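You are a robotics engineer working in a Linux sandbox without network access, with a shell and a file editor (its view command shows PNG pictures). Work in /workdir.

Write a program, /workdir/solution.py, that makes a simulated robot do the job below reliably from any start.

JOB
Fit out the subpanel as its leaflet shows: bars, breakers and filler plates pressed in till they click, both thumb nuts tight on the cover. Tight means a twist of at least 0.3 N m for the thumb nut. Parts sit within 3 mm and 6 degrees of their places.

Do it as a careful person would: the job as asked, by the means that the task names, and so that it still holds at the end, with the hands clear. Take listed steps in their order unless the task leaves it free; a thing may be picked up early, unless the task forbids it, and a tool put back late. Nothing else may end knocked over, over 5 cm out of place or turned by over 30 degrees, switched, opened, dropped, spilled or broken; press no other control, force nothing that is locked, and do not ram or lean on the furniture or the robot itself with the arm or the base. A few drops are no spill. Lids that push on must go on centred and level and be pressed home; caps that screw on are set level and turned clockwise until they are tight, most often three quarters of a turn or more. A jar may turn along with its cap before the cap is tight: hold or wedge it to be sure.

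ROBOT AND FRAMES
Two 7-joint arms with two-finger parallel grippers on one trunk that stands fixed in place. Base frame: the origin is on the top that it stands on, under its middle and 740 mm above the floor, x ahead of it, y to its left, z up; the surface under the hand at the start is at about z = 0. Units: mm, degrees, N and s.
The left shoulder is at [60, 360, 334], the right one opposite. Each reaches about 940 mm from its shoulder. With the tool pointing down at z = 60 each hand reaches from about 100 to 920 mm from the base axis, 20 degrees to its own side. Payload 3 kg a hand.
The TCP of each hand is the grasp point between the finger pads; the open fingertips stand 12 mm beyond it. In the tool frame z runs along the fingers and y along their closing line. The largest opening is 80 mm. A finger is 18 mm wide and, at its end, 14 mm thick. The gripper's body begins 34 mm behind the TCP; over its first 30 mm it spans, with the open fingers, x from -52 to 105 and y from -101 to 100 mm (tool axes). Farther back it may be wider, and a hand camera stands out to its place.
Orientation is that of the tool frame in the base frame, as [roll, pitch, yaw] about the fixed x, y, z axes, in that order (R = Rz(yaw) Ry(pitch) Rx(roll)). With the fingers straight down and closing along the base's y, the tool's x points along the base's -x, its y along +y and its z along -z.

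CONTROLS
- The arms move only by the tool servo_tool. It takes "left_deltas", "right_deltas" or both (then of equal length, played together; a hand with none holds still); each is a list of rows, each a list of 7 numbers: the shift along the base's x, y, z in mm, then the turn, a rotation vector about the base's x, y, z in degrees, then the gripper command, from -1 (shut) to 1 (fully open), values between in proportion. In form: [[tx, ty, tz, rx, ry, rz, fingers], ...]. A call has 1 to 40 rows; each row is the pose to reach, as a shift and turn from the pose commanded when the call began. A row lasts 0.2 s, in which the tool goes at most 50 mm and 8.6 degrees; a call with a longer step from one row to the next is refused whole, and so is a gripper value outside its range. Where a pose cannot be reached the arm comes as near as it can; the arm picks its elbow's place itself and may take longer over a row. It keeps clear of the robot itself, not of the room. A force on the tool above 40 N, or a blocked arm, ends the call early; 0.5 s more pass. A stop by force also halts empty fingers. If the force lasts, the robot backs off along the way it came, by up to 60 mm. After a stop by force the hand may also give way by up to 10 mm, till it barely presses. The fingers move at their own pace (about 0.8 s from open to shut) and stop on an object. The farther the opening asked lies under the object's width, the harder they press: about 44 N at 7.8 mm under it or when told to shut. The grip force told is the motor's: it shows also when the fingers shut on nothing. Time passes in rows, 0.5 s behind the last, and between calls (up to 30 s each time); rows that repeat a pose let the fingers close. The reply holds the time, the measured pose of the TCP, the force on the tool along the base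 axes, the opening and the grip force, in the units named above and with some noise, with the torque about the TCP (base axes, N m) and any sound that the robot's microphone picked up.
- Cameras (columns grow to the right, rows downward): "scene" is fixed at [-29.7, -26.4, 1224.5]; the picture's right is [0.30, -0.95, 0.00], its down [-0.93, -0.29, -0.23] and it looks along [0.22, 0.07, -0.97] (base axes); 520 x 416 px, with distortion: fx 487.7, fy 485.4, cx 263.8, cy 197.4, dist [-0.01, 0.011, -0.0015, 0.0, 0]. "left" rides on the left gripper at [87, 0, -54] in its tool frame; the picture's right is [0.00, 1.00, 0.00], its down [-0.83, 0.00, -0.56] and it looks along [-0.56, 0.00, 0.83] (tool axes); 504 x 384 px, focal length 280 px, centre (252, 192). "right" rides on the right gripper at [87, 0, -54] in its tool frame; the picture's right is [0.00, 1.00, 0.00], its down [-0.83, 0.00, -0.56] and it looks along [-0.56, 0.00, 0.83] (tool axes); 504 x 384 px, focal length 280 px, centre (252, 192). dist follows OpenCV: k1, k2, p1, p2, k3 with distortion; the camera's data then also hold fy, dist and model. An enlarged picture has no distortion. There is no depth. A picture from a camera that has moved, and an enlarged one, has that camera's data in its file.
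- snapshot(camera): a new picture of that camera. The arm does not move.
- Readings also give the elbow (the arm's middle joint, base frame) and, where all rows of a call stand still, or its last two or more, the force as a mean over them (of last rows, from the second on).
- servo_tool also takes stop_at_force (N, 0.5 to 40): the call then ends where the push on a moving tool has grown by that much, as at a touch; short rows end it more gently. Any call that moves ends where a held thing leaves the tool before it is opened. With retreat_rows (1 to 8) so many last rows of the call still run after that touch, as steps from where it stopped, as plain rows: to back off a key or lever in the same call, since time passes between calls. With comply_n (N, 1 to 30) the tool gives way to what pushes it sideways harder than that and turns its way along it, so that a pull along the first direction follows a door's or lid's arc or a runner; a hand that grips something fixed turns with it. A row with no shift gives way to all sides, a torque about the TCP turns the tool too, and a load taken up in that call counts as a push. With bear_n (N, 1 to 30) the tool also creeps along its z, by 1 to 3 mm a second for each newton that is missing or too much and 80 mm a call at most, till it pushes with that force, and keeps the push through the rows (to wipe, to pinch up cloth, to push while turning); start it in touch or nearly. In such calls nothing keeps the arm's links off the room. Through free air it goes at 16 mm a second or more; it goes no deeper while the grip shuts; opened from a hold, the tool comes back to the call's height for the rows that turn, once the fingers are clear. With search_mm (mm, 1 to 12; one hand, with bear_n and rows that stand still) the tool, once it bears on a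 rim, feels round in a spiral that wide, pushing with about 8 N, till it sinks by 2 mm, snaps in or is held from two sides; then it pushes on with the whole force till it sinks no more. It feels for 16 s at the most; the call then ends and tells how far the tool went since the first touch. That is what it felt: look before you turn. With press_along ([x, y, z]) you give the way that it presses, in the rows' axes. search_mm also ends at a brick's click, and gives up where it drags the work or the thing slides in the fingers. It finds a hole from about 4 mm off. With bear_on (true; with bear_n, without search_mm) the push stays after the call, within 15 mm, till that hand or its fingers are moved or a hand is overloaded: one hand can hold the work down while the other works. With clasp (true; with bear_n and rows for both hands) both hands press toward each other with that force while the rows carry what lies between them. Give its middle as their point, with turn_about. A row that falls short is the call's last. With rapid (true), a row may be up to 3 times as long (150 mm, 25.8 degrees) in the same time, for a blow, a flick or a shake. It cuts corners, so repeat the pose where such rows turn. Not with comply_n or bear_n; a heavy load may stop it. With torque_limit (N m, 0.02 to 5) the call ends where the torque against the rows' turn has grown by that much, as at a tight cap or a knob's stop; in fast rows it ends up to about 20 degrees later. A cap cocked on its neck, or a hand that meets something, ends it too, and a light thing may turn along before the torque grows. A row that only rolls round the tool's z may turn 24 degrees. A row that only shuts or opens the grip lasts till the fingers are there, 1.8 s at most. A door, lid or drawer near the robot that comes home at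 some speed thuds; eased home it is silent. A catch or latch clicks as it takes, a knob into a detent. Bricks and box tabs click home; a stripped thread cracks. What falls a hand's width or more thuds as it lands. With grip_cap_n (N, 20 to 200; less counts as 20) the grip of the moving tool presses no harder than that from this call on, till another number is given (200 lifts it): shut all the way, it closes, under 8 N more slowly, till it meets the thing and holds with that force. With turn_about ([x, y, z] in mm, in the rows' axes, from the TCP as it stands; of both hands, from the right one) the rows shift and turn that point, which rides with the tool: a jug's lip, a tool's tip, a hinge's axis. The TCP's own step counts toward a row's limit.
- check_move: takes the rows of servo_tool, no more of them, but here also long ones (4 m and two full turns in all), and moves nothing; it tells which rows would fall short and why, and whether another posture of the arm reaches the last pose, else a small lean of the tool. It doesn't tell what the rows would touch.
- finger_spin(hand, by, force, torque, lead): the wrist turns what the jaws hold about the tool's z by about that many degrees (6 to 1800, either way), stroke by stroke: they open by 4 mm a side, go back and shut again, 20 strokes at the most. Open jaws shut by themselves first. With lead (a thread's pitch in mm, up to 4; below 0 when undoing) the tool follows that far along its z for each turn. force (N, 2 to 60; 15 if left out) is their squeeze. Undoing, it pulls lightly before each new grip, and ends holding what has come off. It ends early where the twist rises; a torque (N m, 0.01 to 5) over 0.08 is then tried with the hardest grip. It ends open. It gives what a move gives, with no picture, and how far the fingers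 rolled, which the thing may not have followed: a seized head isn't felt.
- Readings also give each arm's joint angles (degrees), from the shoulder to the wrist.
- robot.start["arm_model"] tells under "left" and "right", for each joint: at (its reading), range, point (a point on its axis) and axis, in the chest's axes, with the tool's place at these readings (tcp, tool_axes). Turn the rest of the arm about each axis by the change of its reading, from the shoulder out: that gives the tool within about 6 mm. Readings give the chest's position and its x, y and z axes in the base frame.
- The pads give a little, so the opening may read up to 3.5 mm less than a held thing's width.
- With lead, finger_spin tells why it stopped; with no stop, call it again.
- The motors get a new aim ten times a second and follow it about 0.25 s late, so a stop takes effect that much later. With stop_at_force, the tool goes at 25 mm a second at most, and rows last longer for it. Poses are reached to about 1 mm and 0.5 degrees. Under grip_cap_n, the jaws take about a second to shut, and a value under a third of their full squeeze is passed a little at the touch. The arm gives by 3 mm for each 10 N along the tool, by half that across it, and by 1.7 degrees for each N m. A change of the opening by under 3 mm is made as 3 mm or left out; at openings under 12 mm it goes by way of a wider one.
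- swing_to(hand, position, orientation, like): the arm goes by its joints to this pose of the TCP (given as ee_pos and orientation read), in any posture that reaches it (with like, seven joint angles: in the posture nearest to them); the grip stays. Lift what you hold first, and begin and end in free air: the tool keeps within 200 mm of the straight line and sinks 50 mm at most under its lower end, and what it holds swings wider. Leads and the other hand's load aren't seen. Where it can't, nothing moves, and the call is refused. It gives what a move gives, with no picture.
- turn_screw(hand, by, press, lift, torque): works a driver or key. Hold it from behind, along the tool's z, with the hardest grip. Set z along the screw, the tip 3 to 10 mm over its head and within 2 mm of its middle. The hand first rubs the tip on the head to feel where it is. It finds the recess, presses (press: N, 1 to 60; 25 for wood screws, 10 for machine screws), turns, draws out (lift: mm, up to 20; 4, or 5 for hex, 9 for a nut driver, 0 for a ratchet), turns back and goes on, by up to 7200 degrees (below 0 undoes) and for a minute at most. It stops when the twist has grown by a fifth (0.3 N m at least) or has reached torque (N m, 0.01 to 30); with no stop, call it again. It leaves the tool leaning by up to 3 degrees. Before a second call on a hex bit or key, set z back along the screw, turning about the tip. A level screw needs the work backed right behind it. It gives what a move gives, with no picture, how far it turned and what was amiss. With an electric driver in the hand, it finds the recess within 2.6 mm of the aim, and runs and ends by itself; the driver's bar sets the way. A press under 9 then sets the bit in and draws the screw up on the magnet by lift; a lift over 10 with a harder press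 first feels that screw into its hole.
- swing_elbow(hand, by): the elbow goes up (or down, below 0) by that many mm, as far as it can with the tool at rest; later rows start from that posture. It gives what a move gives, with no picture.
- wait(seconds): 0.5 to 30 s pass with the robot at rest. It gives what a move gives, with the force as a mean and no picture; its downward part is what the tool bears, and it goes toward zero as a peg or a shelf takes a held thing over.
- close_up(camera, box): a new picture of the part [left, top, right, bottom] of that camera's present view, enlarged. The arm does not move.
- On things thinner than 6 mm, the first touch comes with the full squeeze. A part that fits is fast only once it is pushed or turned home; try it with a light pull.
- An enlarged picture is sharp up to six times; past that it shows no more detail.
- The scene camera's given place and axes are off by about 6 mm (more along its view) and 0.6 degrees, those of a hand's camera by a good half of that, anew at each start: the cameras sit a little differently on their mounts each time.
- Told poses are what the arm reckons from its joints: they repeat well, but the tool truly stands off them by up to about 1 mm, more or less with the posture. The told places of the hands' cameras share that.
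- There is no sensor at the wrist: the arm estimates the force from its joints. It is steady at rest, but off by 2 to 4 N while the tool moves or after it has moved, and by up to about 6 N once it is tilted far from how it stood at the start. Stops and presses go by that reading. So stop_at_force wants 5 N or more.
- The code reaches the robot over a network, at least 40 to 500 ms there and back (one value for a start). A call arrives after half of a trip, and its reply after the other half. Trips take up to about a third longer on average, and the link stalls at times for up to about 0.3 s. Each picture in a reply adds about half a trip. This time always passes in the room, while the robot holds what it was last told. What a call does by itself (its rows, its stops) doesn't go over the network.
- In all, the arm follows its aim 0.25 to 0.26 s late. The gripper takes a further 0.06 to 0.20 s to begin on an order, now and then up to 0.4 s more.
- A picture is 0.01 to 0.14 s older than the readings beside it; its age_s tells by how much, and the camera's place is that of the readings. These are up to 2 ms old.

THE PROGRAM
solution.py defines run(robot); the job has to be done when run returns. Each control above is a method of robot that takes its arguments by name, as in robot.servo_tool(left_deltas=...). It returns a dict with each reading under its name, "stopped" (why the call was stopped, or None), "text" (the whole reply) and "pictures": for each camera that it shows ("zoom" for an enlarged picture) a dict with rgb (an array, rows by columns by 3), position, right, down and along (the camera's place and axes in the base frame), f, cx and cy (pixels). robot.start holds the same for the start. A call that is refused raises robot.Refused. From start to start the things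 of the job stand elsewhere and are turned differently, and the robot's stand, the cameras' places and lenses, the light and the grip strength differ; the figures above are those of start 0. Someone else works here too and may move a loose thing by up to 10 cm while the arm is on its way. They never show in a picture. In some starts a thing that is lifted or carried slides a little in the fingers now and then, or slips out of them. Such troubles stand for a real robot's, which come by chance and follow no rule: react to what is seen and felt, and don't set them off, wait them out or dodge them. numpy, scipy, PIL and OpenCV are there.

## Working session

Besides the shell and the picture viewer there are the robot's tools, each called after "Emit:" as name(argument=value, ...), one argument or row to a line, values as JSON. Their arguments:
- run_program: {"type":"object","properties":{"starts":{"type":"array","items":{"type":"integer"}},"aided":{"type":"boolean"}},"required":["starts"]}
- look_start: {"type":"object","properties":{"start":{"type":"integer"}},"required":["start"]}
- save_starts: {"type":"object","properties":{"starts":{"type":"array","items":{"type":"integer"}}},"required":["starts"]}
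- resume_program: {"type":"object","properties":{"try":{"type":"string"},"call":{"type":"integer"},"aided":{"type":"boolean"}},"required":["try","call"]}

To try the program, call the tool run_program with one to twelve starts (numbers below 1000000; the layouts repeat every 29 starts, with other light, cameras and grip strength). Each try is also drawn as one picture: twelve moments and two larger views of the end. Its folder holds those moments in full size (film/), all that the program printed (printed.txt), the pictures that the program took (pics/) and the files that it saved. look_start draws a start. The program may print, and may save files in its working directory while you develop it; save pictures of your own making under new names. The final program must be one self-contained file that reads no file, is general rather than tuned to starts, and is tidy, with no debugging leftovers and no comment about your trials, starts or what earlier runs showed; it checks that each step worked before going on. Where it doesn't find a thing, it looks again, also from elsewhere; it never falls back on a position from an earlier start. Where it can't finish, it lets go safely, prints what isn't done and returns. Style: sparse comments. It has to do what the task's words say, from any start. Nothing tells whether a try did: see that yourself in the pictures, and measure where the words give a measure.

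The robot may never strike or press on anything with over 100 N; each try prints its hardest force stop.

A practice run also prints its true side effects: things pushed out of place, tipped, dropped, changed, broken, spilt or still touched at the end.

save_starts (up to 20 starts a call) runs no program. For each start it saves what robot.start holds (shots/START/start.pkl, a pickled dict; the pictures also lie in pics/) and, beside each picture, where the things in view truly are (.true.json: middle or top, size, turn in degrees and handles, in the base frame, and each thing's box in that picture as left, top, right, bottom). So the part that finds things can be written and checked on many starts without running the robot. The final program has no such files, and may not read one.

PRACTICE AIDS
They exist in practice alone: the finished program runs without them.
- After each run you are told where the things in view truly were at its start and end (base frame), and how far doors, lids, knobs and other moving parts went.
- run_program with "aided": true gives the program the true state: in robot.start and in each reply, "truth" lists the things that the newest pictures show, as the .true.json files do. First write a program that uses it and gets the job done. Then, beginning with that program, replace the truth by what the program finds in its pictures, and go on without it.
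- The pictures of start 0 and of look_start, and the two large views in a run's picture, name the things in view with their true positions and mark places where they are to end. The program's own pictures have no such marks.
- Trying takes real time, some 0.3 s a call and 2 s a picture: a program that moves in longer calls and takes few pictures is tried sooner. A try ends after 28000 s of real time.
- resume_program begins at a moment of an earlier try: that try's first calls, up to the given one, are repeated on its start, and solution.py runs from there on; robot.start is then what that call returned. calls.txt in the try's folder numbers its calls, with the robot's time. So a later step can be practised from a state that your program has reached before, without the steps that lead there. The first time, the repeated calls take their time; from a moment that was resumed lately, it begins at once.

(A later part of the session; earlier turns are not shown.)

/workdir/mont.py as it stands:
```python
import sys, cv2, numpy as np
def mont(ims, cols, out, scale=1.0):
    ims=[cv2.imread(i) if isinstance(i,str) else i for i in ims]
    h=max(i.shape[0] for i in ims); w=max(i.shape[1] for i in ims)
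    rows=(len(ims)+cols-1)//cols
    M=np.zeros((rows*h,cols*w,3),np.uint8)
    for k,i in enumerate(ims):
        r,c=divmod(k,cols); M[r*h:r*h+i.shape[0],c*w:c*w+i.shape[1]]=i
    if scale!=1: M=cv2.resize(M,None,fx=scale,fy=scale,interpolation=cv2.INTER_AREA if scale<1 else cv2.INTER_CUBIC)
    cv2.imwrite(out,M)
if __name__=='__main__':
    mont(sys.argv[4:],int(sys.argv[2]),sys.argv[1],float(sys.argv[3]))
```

View /workdir/tmp/a.png

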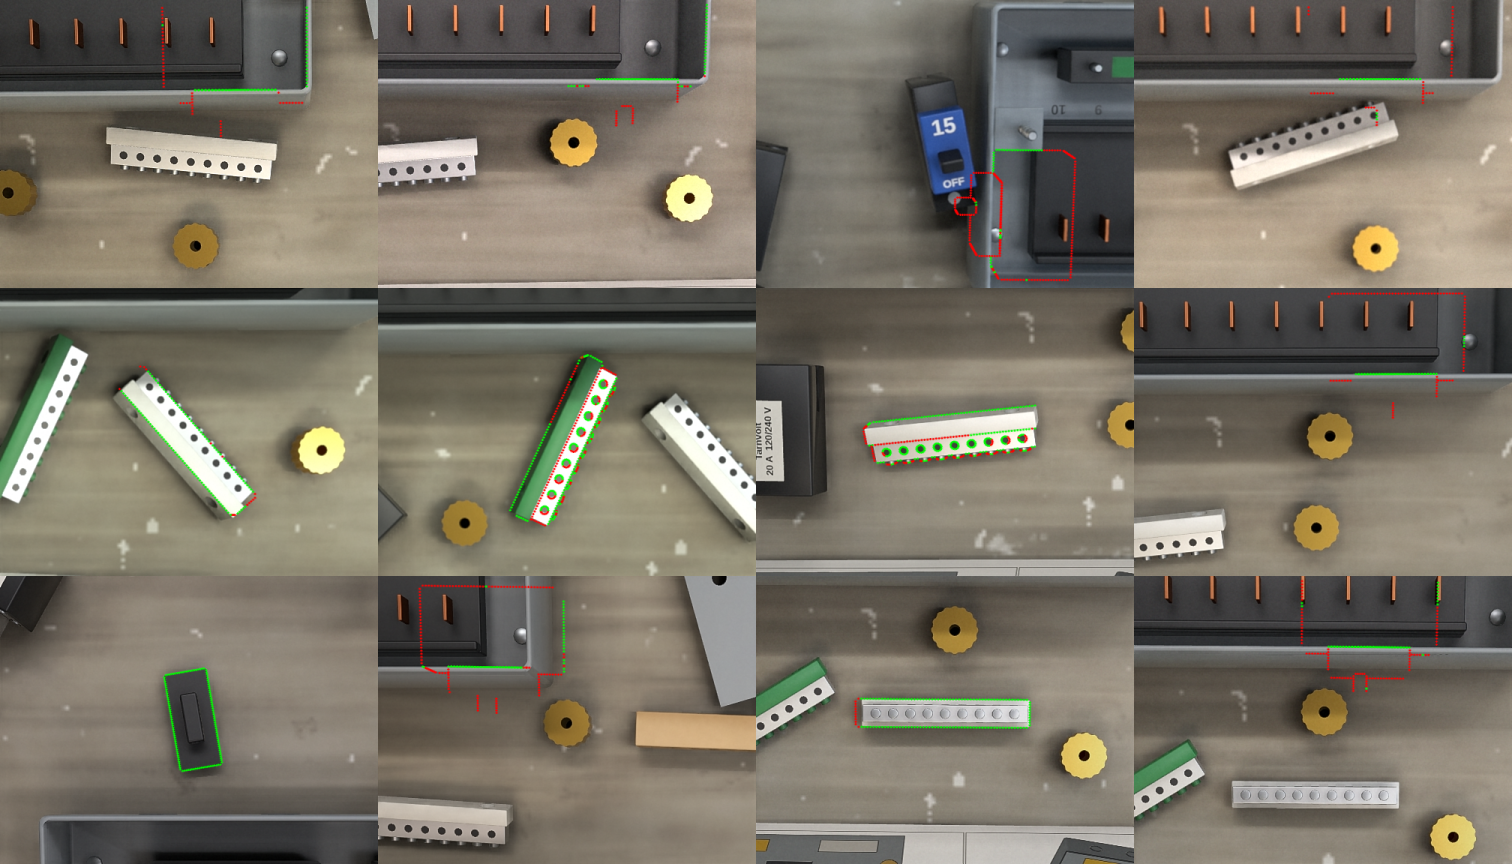

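```bash
cd /workdir && ls -la . src tmp runs && wc -l src/*.py dev.py
```

```text
.:
total 72
drwxr-xr-x  8 agent agent 4096 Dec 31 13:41 .
drwxr-xr-x 22 root  root  4096 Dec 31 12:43 ..
-rw-r--r--  1 agent agent 1591 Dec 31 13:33 ba.py
-rw-r--r--  1 agent agent 2559 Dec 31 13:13 base.py
-rw-r--r--  1 agent agent 1242 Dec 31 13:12 cam.py
-rw-r--r--  1 agent agent 1496 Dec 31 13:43 dev.py
-rw-r--r--  1 agent agent  612 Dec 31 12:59 mont.py
drwxr-xr-x  2 agent agent 4096 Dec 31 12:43 pics
drwxr-xr-x 19 agent agent 4096 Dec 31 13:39 runs
drwxr-xr-x 34 agent agent 4096 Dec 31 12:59 shots
-rw-r--r--  1 agent agent  504 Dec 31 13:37 show.py
-rw-r--r--  1 agent agent 8620 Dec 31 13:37 solution.py
drwxr-xr-x  2 agent agent 4096 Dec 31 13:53 src
drwxr-xr-x  3 agent agent 4096 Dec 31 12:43 start0
drwxr-xr-x  2 agent agent 4096 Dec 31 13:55 tmp

runs:
total 76
drwxr-xr-x 19 agent agent 4096 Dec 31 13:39 .
drwxr-xr-x  8 agent agent 4096 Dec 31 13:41 ..
drwxr-xr-x  3 agent agent 4096 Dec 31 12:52 002_start1
drwxr-xr-x  4 agent agent 4096 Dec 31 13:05 004_start0
drwxr-xr-x  4 agent agent 4096 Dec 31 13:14 005_start29
drwxr-xr-x  4 agent agent 4096 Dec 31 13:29 006_start29
drwxr-xr-x  4 agent agent 4096 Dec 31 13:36 007_start4
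drwxr-xr-x  4 agent agent 4096 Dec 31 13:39 008_start60
drwxr-xr-x  4 agent agent 4096 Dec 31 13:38 008_start61
drwxr-xr-x  4 agent agent 4096 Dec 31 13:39 008_start63
drwxr-xr-x  4 agent agent 4096 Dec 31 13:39 008_start66
drwxr-xr-x  4 agent agent 4096 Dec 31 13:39 008_start67
drwxr-xr-x  4 agent agent 4096 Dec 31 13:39 008_start68
drwxr-xr-x  4 agent agent 4096 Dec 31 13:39 008_start70
drwxr-xr-x  4 agent agent 4096 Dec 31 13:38 008_start71
drwxr-xr-x  4 agent agent 4096 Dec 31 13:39 008_start74
drwxr-xr-x  4 agent agent 4096 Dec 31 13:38 008_start75
drwxr-xr-x  4 agent agent 4096 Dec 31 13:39 008_start77
drwxr-xr-x  4 agent agent 4096 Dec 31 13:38 008_start78

src:
total 52
drwxr-xr-x 2 agent agent  4096 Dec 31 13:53 .
drwxr-xr-x 8 agent agent  4096 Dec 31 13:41 ..
-rw-r--r-- 1 agent agent  1534 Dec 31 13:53 a_head.py
-rw-r--r-- 1 agent agent  4012 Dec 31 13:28 b_kin.py
-rw-r--r-- 1 agent agent  8995 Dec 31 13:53 c_shapes.py
-rw-r--r-- 1 agent agent 10504 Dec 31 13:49 d_view.py
-rw-r--r-- 1 agent agent  6732 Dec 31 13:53 e_find.py
-rw-r--r-- 1 agent agent  2277 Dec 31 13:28 x_probe.py

tmp:
total 11756
drwxr-xr-x 2 agent agent    4096 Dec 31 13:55 .
drwxr-xr-x 8 agent agent    4096 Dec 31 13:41 ..
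-rw-r--r-- 1 agent agent 1611031 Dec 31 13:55 a.png
-rw-r--r-- 1 agent agent 3840526 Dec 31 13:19 b.png
-rw-r--r-- 1 agent agent     224 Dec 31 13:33 cal29.npy
-rw-r--r-- 1 agent agent    1531 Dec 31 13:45 col.py
-rw-r--r-- 1 agent agent   41484 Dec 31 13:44 db.pkl
-rw-r--r-- 1 agent agent    2320 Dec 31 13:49 det.py
-rw-r--r-- 1 agent agent  260841 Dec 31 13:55 det2.pkl
-rw-r--r-- 1 agent agent    1676 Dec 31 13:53 det2.py
-rw-r--r-- 1 agent agent    3203 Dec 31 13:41 dims.py
-rw-r--r-- 1 agent agent    2645 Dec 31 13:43 dims2.py
-rw-r--r-- 1 agent agent    2117 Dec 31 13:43 dims3.py
-rw-r--r-- 1 agent agent 3145147 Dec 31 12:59 m0.png
-rw-r--r-- 1 agent agent 3087233 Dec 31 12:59 m9.png
-rw-r--r-- 1 agent agent    2450 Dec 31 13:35 tri1.py
   63 src/a_head.py
   71 src/b_kin.py
  179 src/c_shapes.py
  210 src/d_view.py
  116 src/e_find.py
   38 src/x_probe.py
   24 dev.py
  701 total
```

```bash
cd /workdir && cat src/a_head.py src/b_kin.py src/c_shapes.py
```

```text
"""Fits out the subpanel with two arms: bars, breakers, cover, thumb nuts and filler plates."""
import functools
import itertools
import operator
from dataclasses import dataclass, field

import cv2
import numpy as np
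from scipy.optimize import least_squares
from scipy.spatial.transform import Rotation

X, Y, Z = np.eye(3)
HANDS = ("left", "right")


# ---------------------------------------------------------------- poses (4 x 4, mm and degrees)

def shift(x=0.0, y=0.0, z=0.0):
    pose = np.eye(4)
    pose[:3, 3] = x, y, z
    return pose


def turn(axis, degrees=1.0):
    pose = np.eye(4)
    pose[:3, :3] = cv2.Rodrigues(np.radians(degrees) * np.asarray(axis, float))[0]
    return pose


def inverse(pose):
    out = np.eye(4)
    out[:3, :3] = pose[:3, :3].T
    out[:3, 3] = -pose[:3, :3].T @ pose[:3, 3]
    return out


def apply(pose, points):
    return np.asarray(points, float) @ pose[:3, :3].T + pose[:3, 3]


def between(start, end):
    """Shift and rotation vector, in base axes, that lead from one pose to the other."""
    spin = Rotation.from_matrix(end[:3, :3] @ start[:3, :3].T).as_rotvec(degrees=True)
    return np.r_[end[:3, 3] - start[:3, 3], spin]


def stepped(pose, step):
    out = turn(step[3:]) @ pose
    out[:3, 3] = pose[:3, 3] + step[:3]
    return out


def apart(a, b):
    step = between(a, b)
    return np.linalg.norm(step[:3]), np.linalg.norm(step[3:])


def unit(v):
    v = np.asarray(v, float)
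    return v / (np.linalg.norm(v, axis=-1, keepdims=True) + 1e-12)


DOWN = turn(Y, 180)


# ---------------------------------------------------------------- kinematics

class Chain:
    """Forward and inverse kinematics of one arm, for many postures at once."""

    REST = np.array([0.0, -10, 0, 130, 0, 60, 0])

    def __init__(self, start, hand):
        model = start["arm_model"][hand]
        chest = shift(*start["chest position"])
        chest[:3, :3] = np.transpose(start["chest axes"])
        self.zero = np.array(model["at"])
        self.low, self.high = np.transpose(model["range"])
        self.points = apply(chest, model["point"])
        self.axes = unit(np.array(model["axis"]) @ chest[:3, :3].T)
        self.skews = np.cross(np.eye(3)[None], self.axes[:, None])
        tool = shift(*model["tcp"])
        tool[:3, :3] = np.transpose(model["tool_axes"])
        self.tool = chest @ tool

    def forward(self, joints):
        """Tool poses, joint points and joint axes."""
        angles = np.radians(np.atleast_2d(joints) - self.zero)
        frame = np.tile(np.eye(4), (len(angles), 1, 1))
        points, axes = [], []
        for angle, point, axis, skew in zip(angles.T, self.points, self.axes, self.skews):
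            points.append(frame[:, :3, :3] @ point + frame[:, :3, 3])
            axes.append(frame[:, :3, :3] @ axis)
            link = np.tile(np.eye(4), (len(angles), 1, 1))
            link[:, :3, :3] += np.sin(angle)[:, None, None] * skew + (1 - np.cos(angle))[:, None, None] * (skew @ skew)
            link[:, :3, 3] = point - link[:, :3, :3] @ point
            frame = frame @ link
        return frame @ self.tool, np.stack(points, 1), np.stack(axes, 1)

    def strain(self, joints):
        """How awkward the postures are, and the slope of that by joint."""
        over = np.maximum(0, joints - self.high + 25) + np.minimum(0, joints - self.low - 25)
        weights = np.array([0.3, 0, 1, 0, 0.3, 0, 0.03]) / 90 ** 2
        return ((over / 15) ** 2 + weights * joints ** 2).sum(-1), 2 * over / 15 ** 2 + 2 * weights * joints

    def solve(self, targets, seeds, rounds=60, ease=1.0):
        """Postures for the targets, found from the seeds, and their strain (infinite where out of reach)."""
        targets = np.asarray(targets)
        joints = np.array(np.broadcast_to(seeds, (len(targets), 7)), float)
        for left in range(rounds, 0, -1):
            tools, points, axes = self.forward(joints)
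            spin = Rotation.from_matrix(targets[:, :3, :3] @ tools[:, :3, :3].transpose(0, 2, 1)).as_rotvec()
            error = np.concatenate([(targets[:, :3, 3] - tools[:, :3, 3]) / 400, spin], 1)
            jacobian_t = np.concatenate([np.cross(axes, tools[:, None, :3, 3] - points) / 400, axes], 2)
            jacobian = jacobian_t.transpose(0, 2, 1)
            relax = np.radians(np.clip(-250 * ease * self.strain(joints)[1], -5, 5)) * (left > 6)
            rest = error - (jacobian @ relax[..., None])[..., 0]
            solved = np.linalg.solve(jacobian @ jacobian_t + 1e-3 * np.eye(6), rest[..., None])
            step = np.degrees((jacobian_t @ solved)[..., 0] + relax)
            step /= np.maximum(1, np.abs(step).max(1, keepdims=True) / 20)
            joints = np.clip(joints + step, self.low + 3, self.high - 3)
        reached = np.linalg.norm(error, axis=1) < 0.004
        return joints, np.where(reached, self.strain(joints)[0], np.inf)

    def postures(self, targets):
        """The easiest posture for each target and its strain."""
        targets = np.asarray(targets)
        reach = targets[:, :2, 3] - self.points[0, :2]
        seeds = np.tile(self.REST, (3, len(targets), 1))
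        seeds[..., 0] = np.clip(np.degrees(np.arctan2(reach[:, 1], reach[:, 0])) * np.sign(self.axes[0, 2]), -140, 140)
        seeds[..., 6] = (self.low[6] + self.high[6]) / 2 + np.array([[-110], [0], [110]])
        joints, strain = self.solve(np.tile(targets, (3, 1, 1)), seeds.reshape(-1, 7))
        best = strain.reshape(3, -1).argmin(0) * len(targets) + np.arange(len(targets))
        return joints[best], strain[best]


# ---------------------------------------------------------------- shapes

TABLE, BLACK, WHITE, RED, BLUE, YELLOW, GREEN, BRASS, COPPER, GREY, WOOD, METAL, ANY = range(13)


class Shape:
    """Painted blocks (paint, x span, y span, z span); an axis as a fifth entry makes a cylinder of one."""

    def __init__(self, *blocks):
        self.paints = np.array([block[0] for block in blocks])
        spans = np.array([block[1:4] for block in blocks], float)
        self.middles, self.halves = spans.mean(2), np.abs(spans[..., 1] - spans[..., 0]) / 2
        self.round = np.array([[len(block) > 4 and axis != block[4] for axis in range(3)] for block in blocks])
        self.low, self.high = spans.min((0, 2)), spans.max((0, 2))
        self.middle, self.radius = (self.low + self.high) / 2, np.linalg.norm(self.high - self.low) / 2
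        self.corners = np.array(list(itertools.product(*zip(self.low, self.high))))

    def cast(self, origin, rays):
        """Distance along each ray to the first block, and that block's paint."""
        start = (origin - self.middles).T[..., None]
        rays = rays.T + 1e-9
        mid, half = -start / rays[:, None], self.halves.T[..., None] / np.abs(rays[:, None])
        near, far = (mid - half).max(0), (mid + half).min(0)
        curved = self.round.any(1)
        if curved.any():
            point = ((origin - self.middles) * self.round)[curved]
            square = self.round[curved] @ rays ** 2
            centre = -point @ rays / square
            gap = (point ** 2).sum(1) - (self.halves * self.round)[curved].max(1) ** 2
            spread = centre ** 2 - gap[:, None] / square
            spread = np.where(spread > 0, np.sqrt(np.abs(spread)), -1)
            near[curved], far[curved] = np.maximum(near[curved], centre - spread), np.minimum(far[curved], centre + spread)
        near[(near > far) | (near < 0)] = np.inf
        return near.min(0), self.paints[near.argmin(0)]

    def distance(self, points):
        """Signed distance of points from the surface."""
        best = np.full(points.shape[:-1], np.inf)
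        for middle, half, curved in zip(self.middles, self.halves, self.round):
            if half.min() < 0.3:
                continue
            gap = np.abs(points - middle) - half
            if curved.any():
                radial = np.linalg.norm((points - middle)[..., curved], axis=-1) - half[curved][0]
                gap = np.stack([radial, gap[..., ~curved][..., 0]], -1)
            best = np.minimum(best, np.linalg.norm(np.maximum(gap, 0), axis=-1) + np.minimum(gap.max(-1), 0))
        return best

    def edges(self):
        """Points along all edges, with the edges' directions."""
        points, ways = [], []
        spacing = np.clip(self.radius / 30, 1.2, 3.0)
        for middle, half, curved in zip(self.middles, self.halves, self.round):
            sides = [(-1, 1) if size > 0.3 else (0,) for size in half]
            if curved.any():
                angles = np.linspace(0, 2 * np.pi, int(2 * np.pi * half[curved][0] / spacing) + 8, endpoint=False)
                (a, b), axis = np.eye(3)[curved], np.argmin(curved)
                ring = np.outer(np.cos(angles), a) + np.outer(np.sin(angles), b)
                for side in sides[axis]:
                    points.append(middle + half * (ring + side * np.eye(3)[axis]))
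                    ways.append(np.cross(np.eye(3)[axis], ring))
                continue
            for axis in np.flatnonzero(half > 1.6):
                along = np.linspace(-1, 1, int(2 * half[axis] / spacing) + 3)[1:-1]
                for corner in itertools.product(*[(0,) if k == axis else sides[k] for k in range(3)]):
                    points.append(middle + half * (corner + np.outer(along, np.eye(3)[axis])))
                    ways.append(np.tile(np.eye(3)[axis], (len(along), 1)))
        points, ways = np.concatenate(points), np.concatenate(ways)
        outside = self.distance(points) > -0.2
        return points[outside], ways[outside]


def span(half, middle=0.0):
    return middle - half, middle + half


PITCH, ROW_Y, PLATE_Z, RIM_Z = 25.4, 28.0, 15.0, 61.0
HOLDER_X, HOLDER_Y, HOLDER_Z = 66.0, -52.0, 29.0
STUD_X, STUD_Y, STUD_TOP = 151.0, -20.0, 81.0
SLOTS = (np.arange(10) - 4.5) * PITCH


def breaker(paint, poles=1):
    half = poles * PITCH / 2 - 0.2
    return Shape((BLACK, span(half), span(38), (0, 44)),
                 (paint, span(half), span(23), (44, 58)),
                 (BLACK, span(half - 6.3), (-8.5, -1), (58, 69)),
                 (WHITE, span(0.1, half), (-29.5, 17.5), (15.6, 38)))


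def bar(paint, screws):
    return Shape((paint, span(50), span(8), (0, 10)),
                 (METAL, span(48), span(5.5), (10, 21.5)),
                 *[(screws, span(3, x), span(3), (21.5, 24), 2) for x in range(-40, 41, 10)],
                 *[(BLACK, span(2.3, x), span(0.1, y), span(2.3, 15.8), 1) for x in range(-40, 41, 10) for y in (-5.5, 5.5)])


def panel():
    blocks = [(GREY, span(168), span(88), (0, 3)), (BLACK, span(131), span(44.2, ROW_Y), (3, PLATE_Z))]
    blocks += [(paint, span(1.1, x), span(7, 48.5), z) for x in SLOTS for paint, z in ((BLACK, (PLATE_Z, 27)), (COPPER, span(0.1, 27)))]
    for side, paint in ((-1, WHITE), (1, GREEN)):
        x = side * HOLDER_X
        blocks += [(GREY, span(1, side * 169), span(90), (0, RIM_Z)), (GREY, span(168), span(1, side * 89), (0, RIM_Z)),
                   (BLACK, span(131), span(2.7, ROW_Y + side * 41.5), (PLATE_Z, 23)),
                   (BLACK, span(50, x), span(10, HOLDER_Y), (3, HOLDER_Z)),
                   (paint, span(25, x), span(6, HOLDER_Y), span(0.1, HOLDER_Z)),
                   (GREY, (side * 141, side * 168), span(12, STUD_Y), (RIM_Z - 2, RIM_Z)),
                   (GREY, span(3, side * STUD_X), span(3, STUD_Y), (RIM_Z, STUD_TOP), 2)]
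    return Shape(*blocks)


SHAPES = {
    "white bar": bar(WHITE, METAL),
    "green bar": bar(GREEN, GREEN),
    "main breaker": breaker(WHITE, 2),
    "red breaker": breaker(RED),
    "blue breaker": breaker(BLUE),
    "yellow breaker": breaker(YELLOW),
    "filler plate": Shape((BLACK, span(11), span(23.3), (0, 7.5)),
                          (BLACK, span(12.4), span(28), (7.5, 10)),
                          (BLACK, span(5), span(14), (10, 22))),
    "thumb nut": Shape((BRASS, span(13.2), span(13.2), (0, 18), 2),
                       *[(BLACK, span(3.2), span(3.2), span(0.1, z), 2) for z in (0, 18)]),
    "cover": Shape((GREY, span(170), (-90, ROW_Y - 24.3), (0, 3)), (GREY, span(170), (ROW_Y + 24.3, 90), (0, 3)),
                   *[(GREY, (side * 128.4, side * 170), span(24.3, ROW_Y), (0, 3)) for side in (-1, 1)],
                   *[(ANY, span(3.6, side * STUD_X), span(3.6, STUD_Y), span(0.1, 3), 2) for side in (-1, 1)],
                   (BLACK, span(35), span(7, -21), (3, 25)),
                   (WHITE, span(45, -85), span(14, -64), span(0.1, 3)),
                   (YELLOW, span(45, 85), span(14, -64), span(0.1, 3))),
    "panel": panel(),
    "rest": Shape((WOOD, span(10), span(110), (0, 18)), *[(WOOD, span(85), span(10, y), (0, 18)) for y in (-120, 120)]),
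    "leaflet": Shape((WHITE, span(210), (0, 300), (-3, 0)), (ANY, span(208), (0, 300), (-170, -3))),
}


@dataclass(eq=False)
class Thing:
    name: str
    pose: np.ndarray
    shape: Shape = None
    fitted: bool = False

    def __post_init__(self):
        self.shape = self.shape or SHAPES[self.name]

    @property
    def kind(self):
        return self.name.split()[-1]

    @property
    def middle(self):
        return apply(self.pose, self.shape.middle)

    def at(self, pose):
        return Thing(self.name, pose, self.shape)


BENCH = Thing("bench", np.eye(4), Shape((TABLE, (-100, 900), span(1000), (-40, 0))))
STANDS = [Thing("mast", np.eye(4), Shape((ANY, span(57), span(57), (0, 70), 2), (ANY, (-130, 76), span(36), (60, 105)),
                                         (ANY, (-150, 25), span(25), (105, 900)))),
          *[Thing("arm base", shift(60, y, 0), Shape((ANY, span(76), span(76), (0, 400), 2),
                                                     (ANY, (-155, 0), span(96), (0, 22)),
                                                     (ANY, (-140, 0), span(76), (0, 140)))) for y in (360, -360)]]


def cast(things, origin, rays):
    """Distance, paint and index of the first thing along each ray."""
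    depth, paint, which = np.full(len(rays), np.inf), np.full(len(rays), ANY), np.full(len(rays), -1)
    for index, thing in enumerate(things):
        towards = thing.middle - origin
        near = np.flatnonzero(towards @ towards - np.maximum(rays @ towards, 0) ** 2 < thing.shape.radius ** 2)
        if len(near):
            distance, colour = thing.shape.cast(apply(inverse(thing.pose), origin), rays[near] @ thing.pose[:3, :3])
            first = distance < depth[near]
            depth[near[first]], paint[near[first]], which[near[first]] = distance[first], colour[first], index
    return depth, paint, which
```

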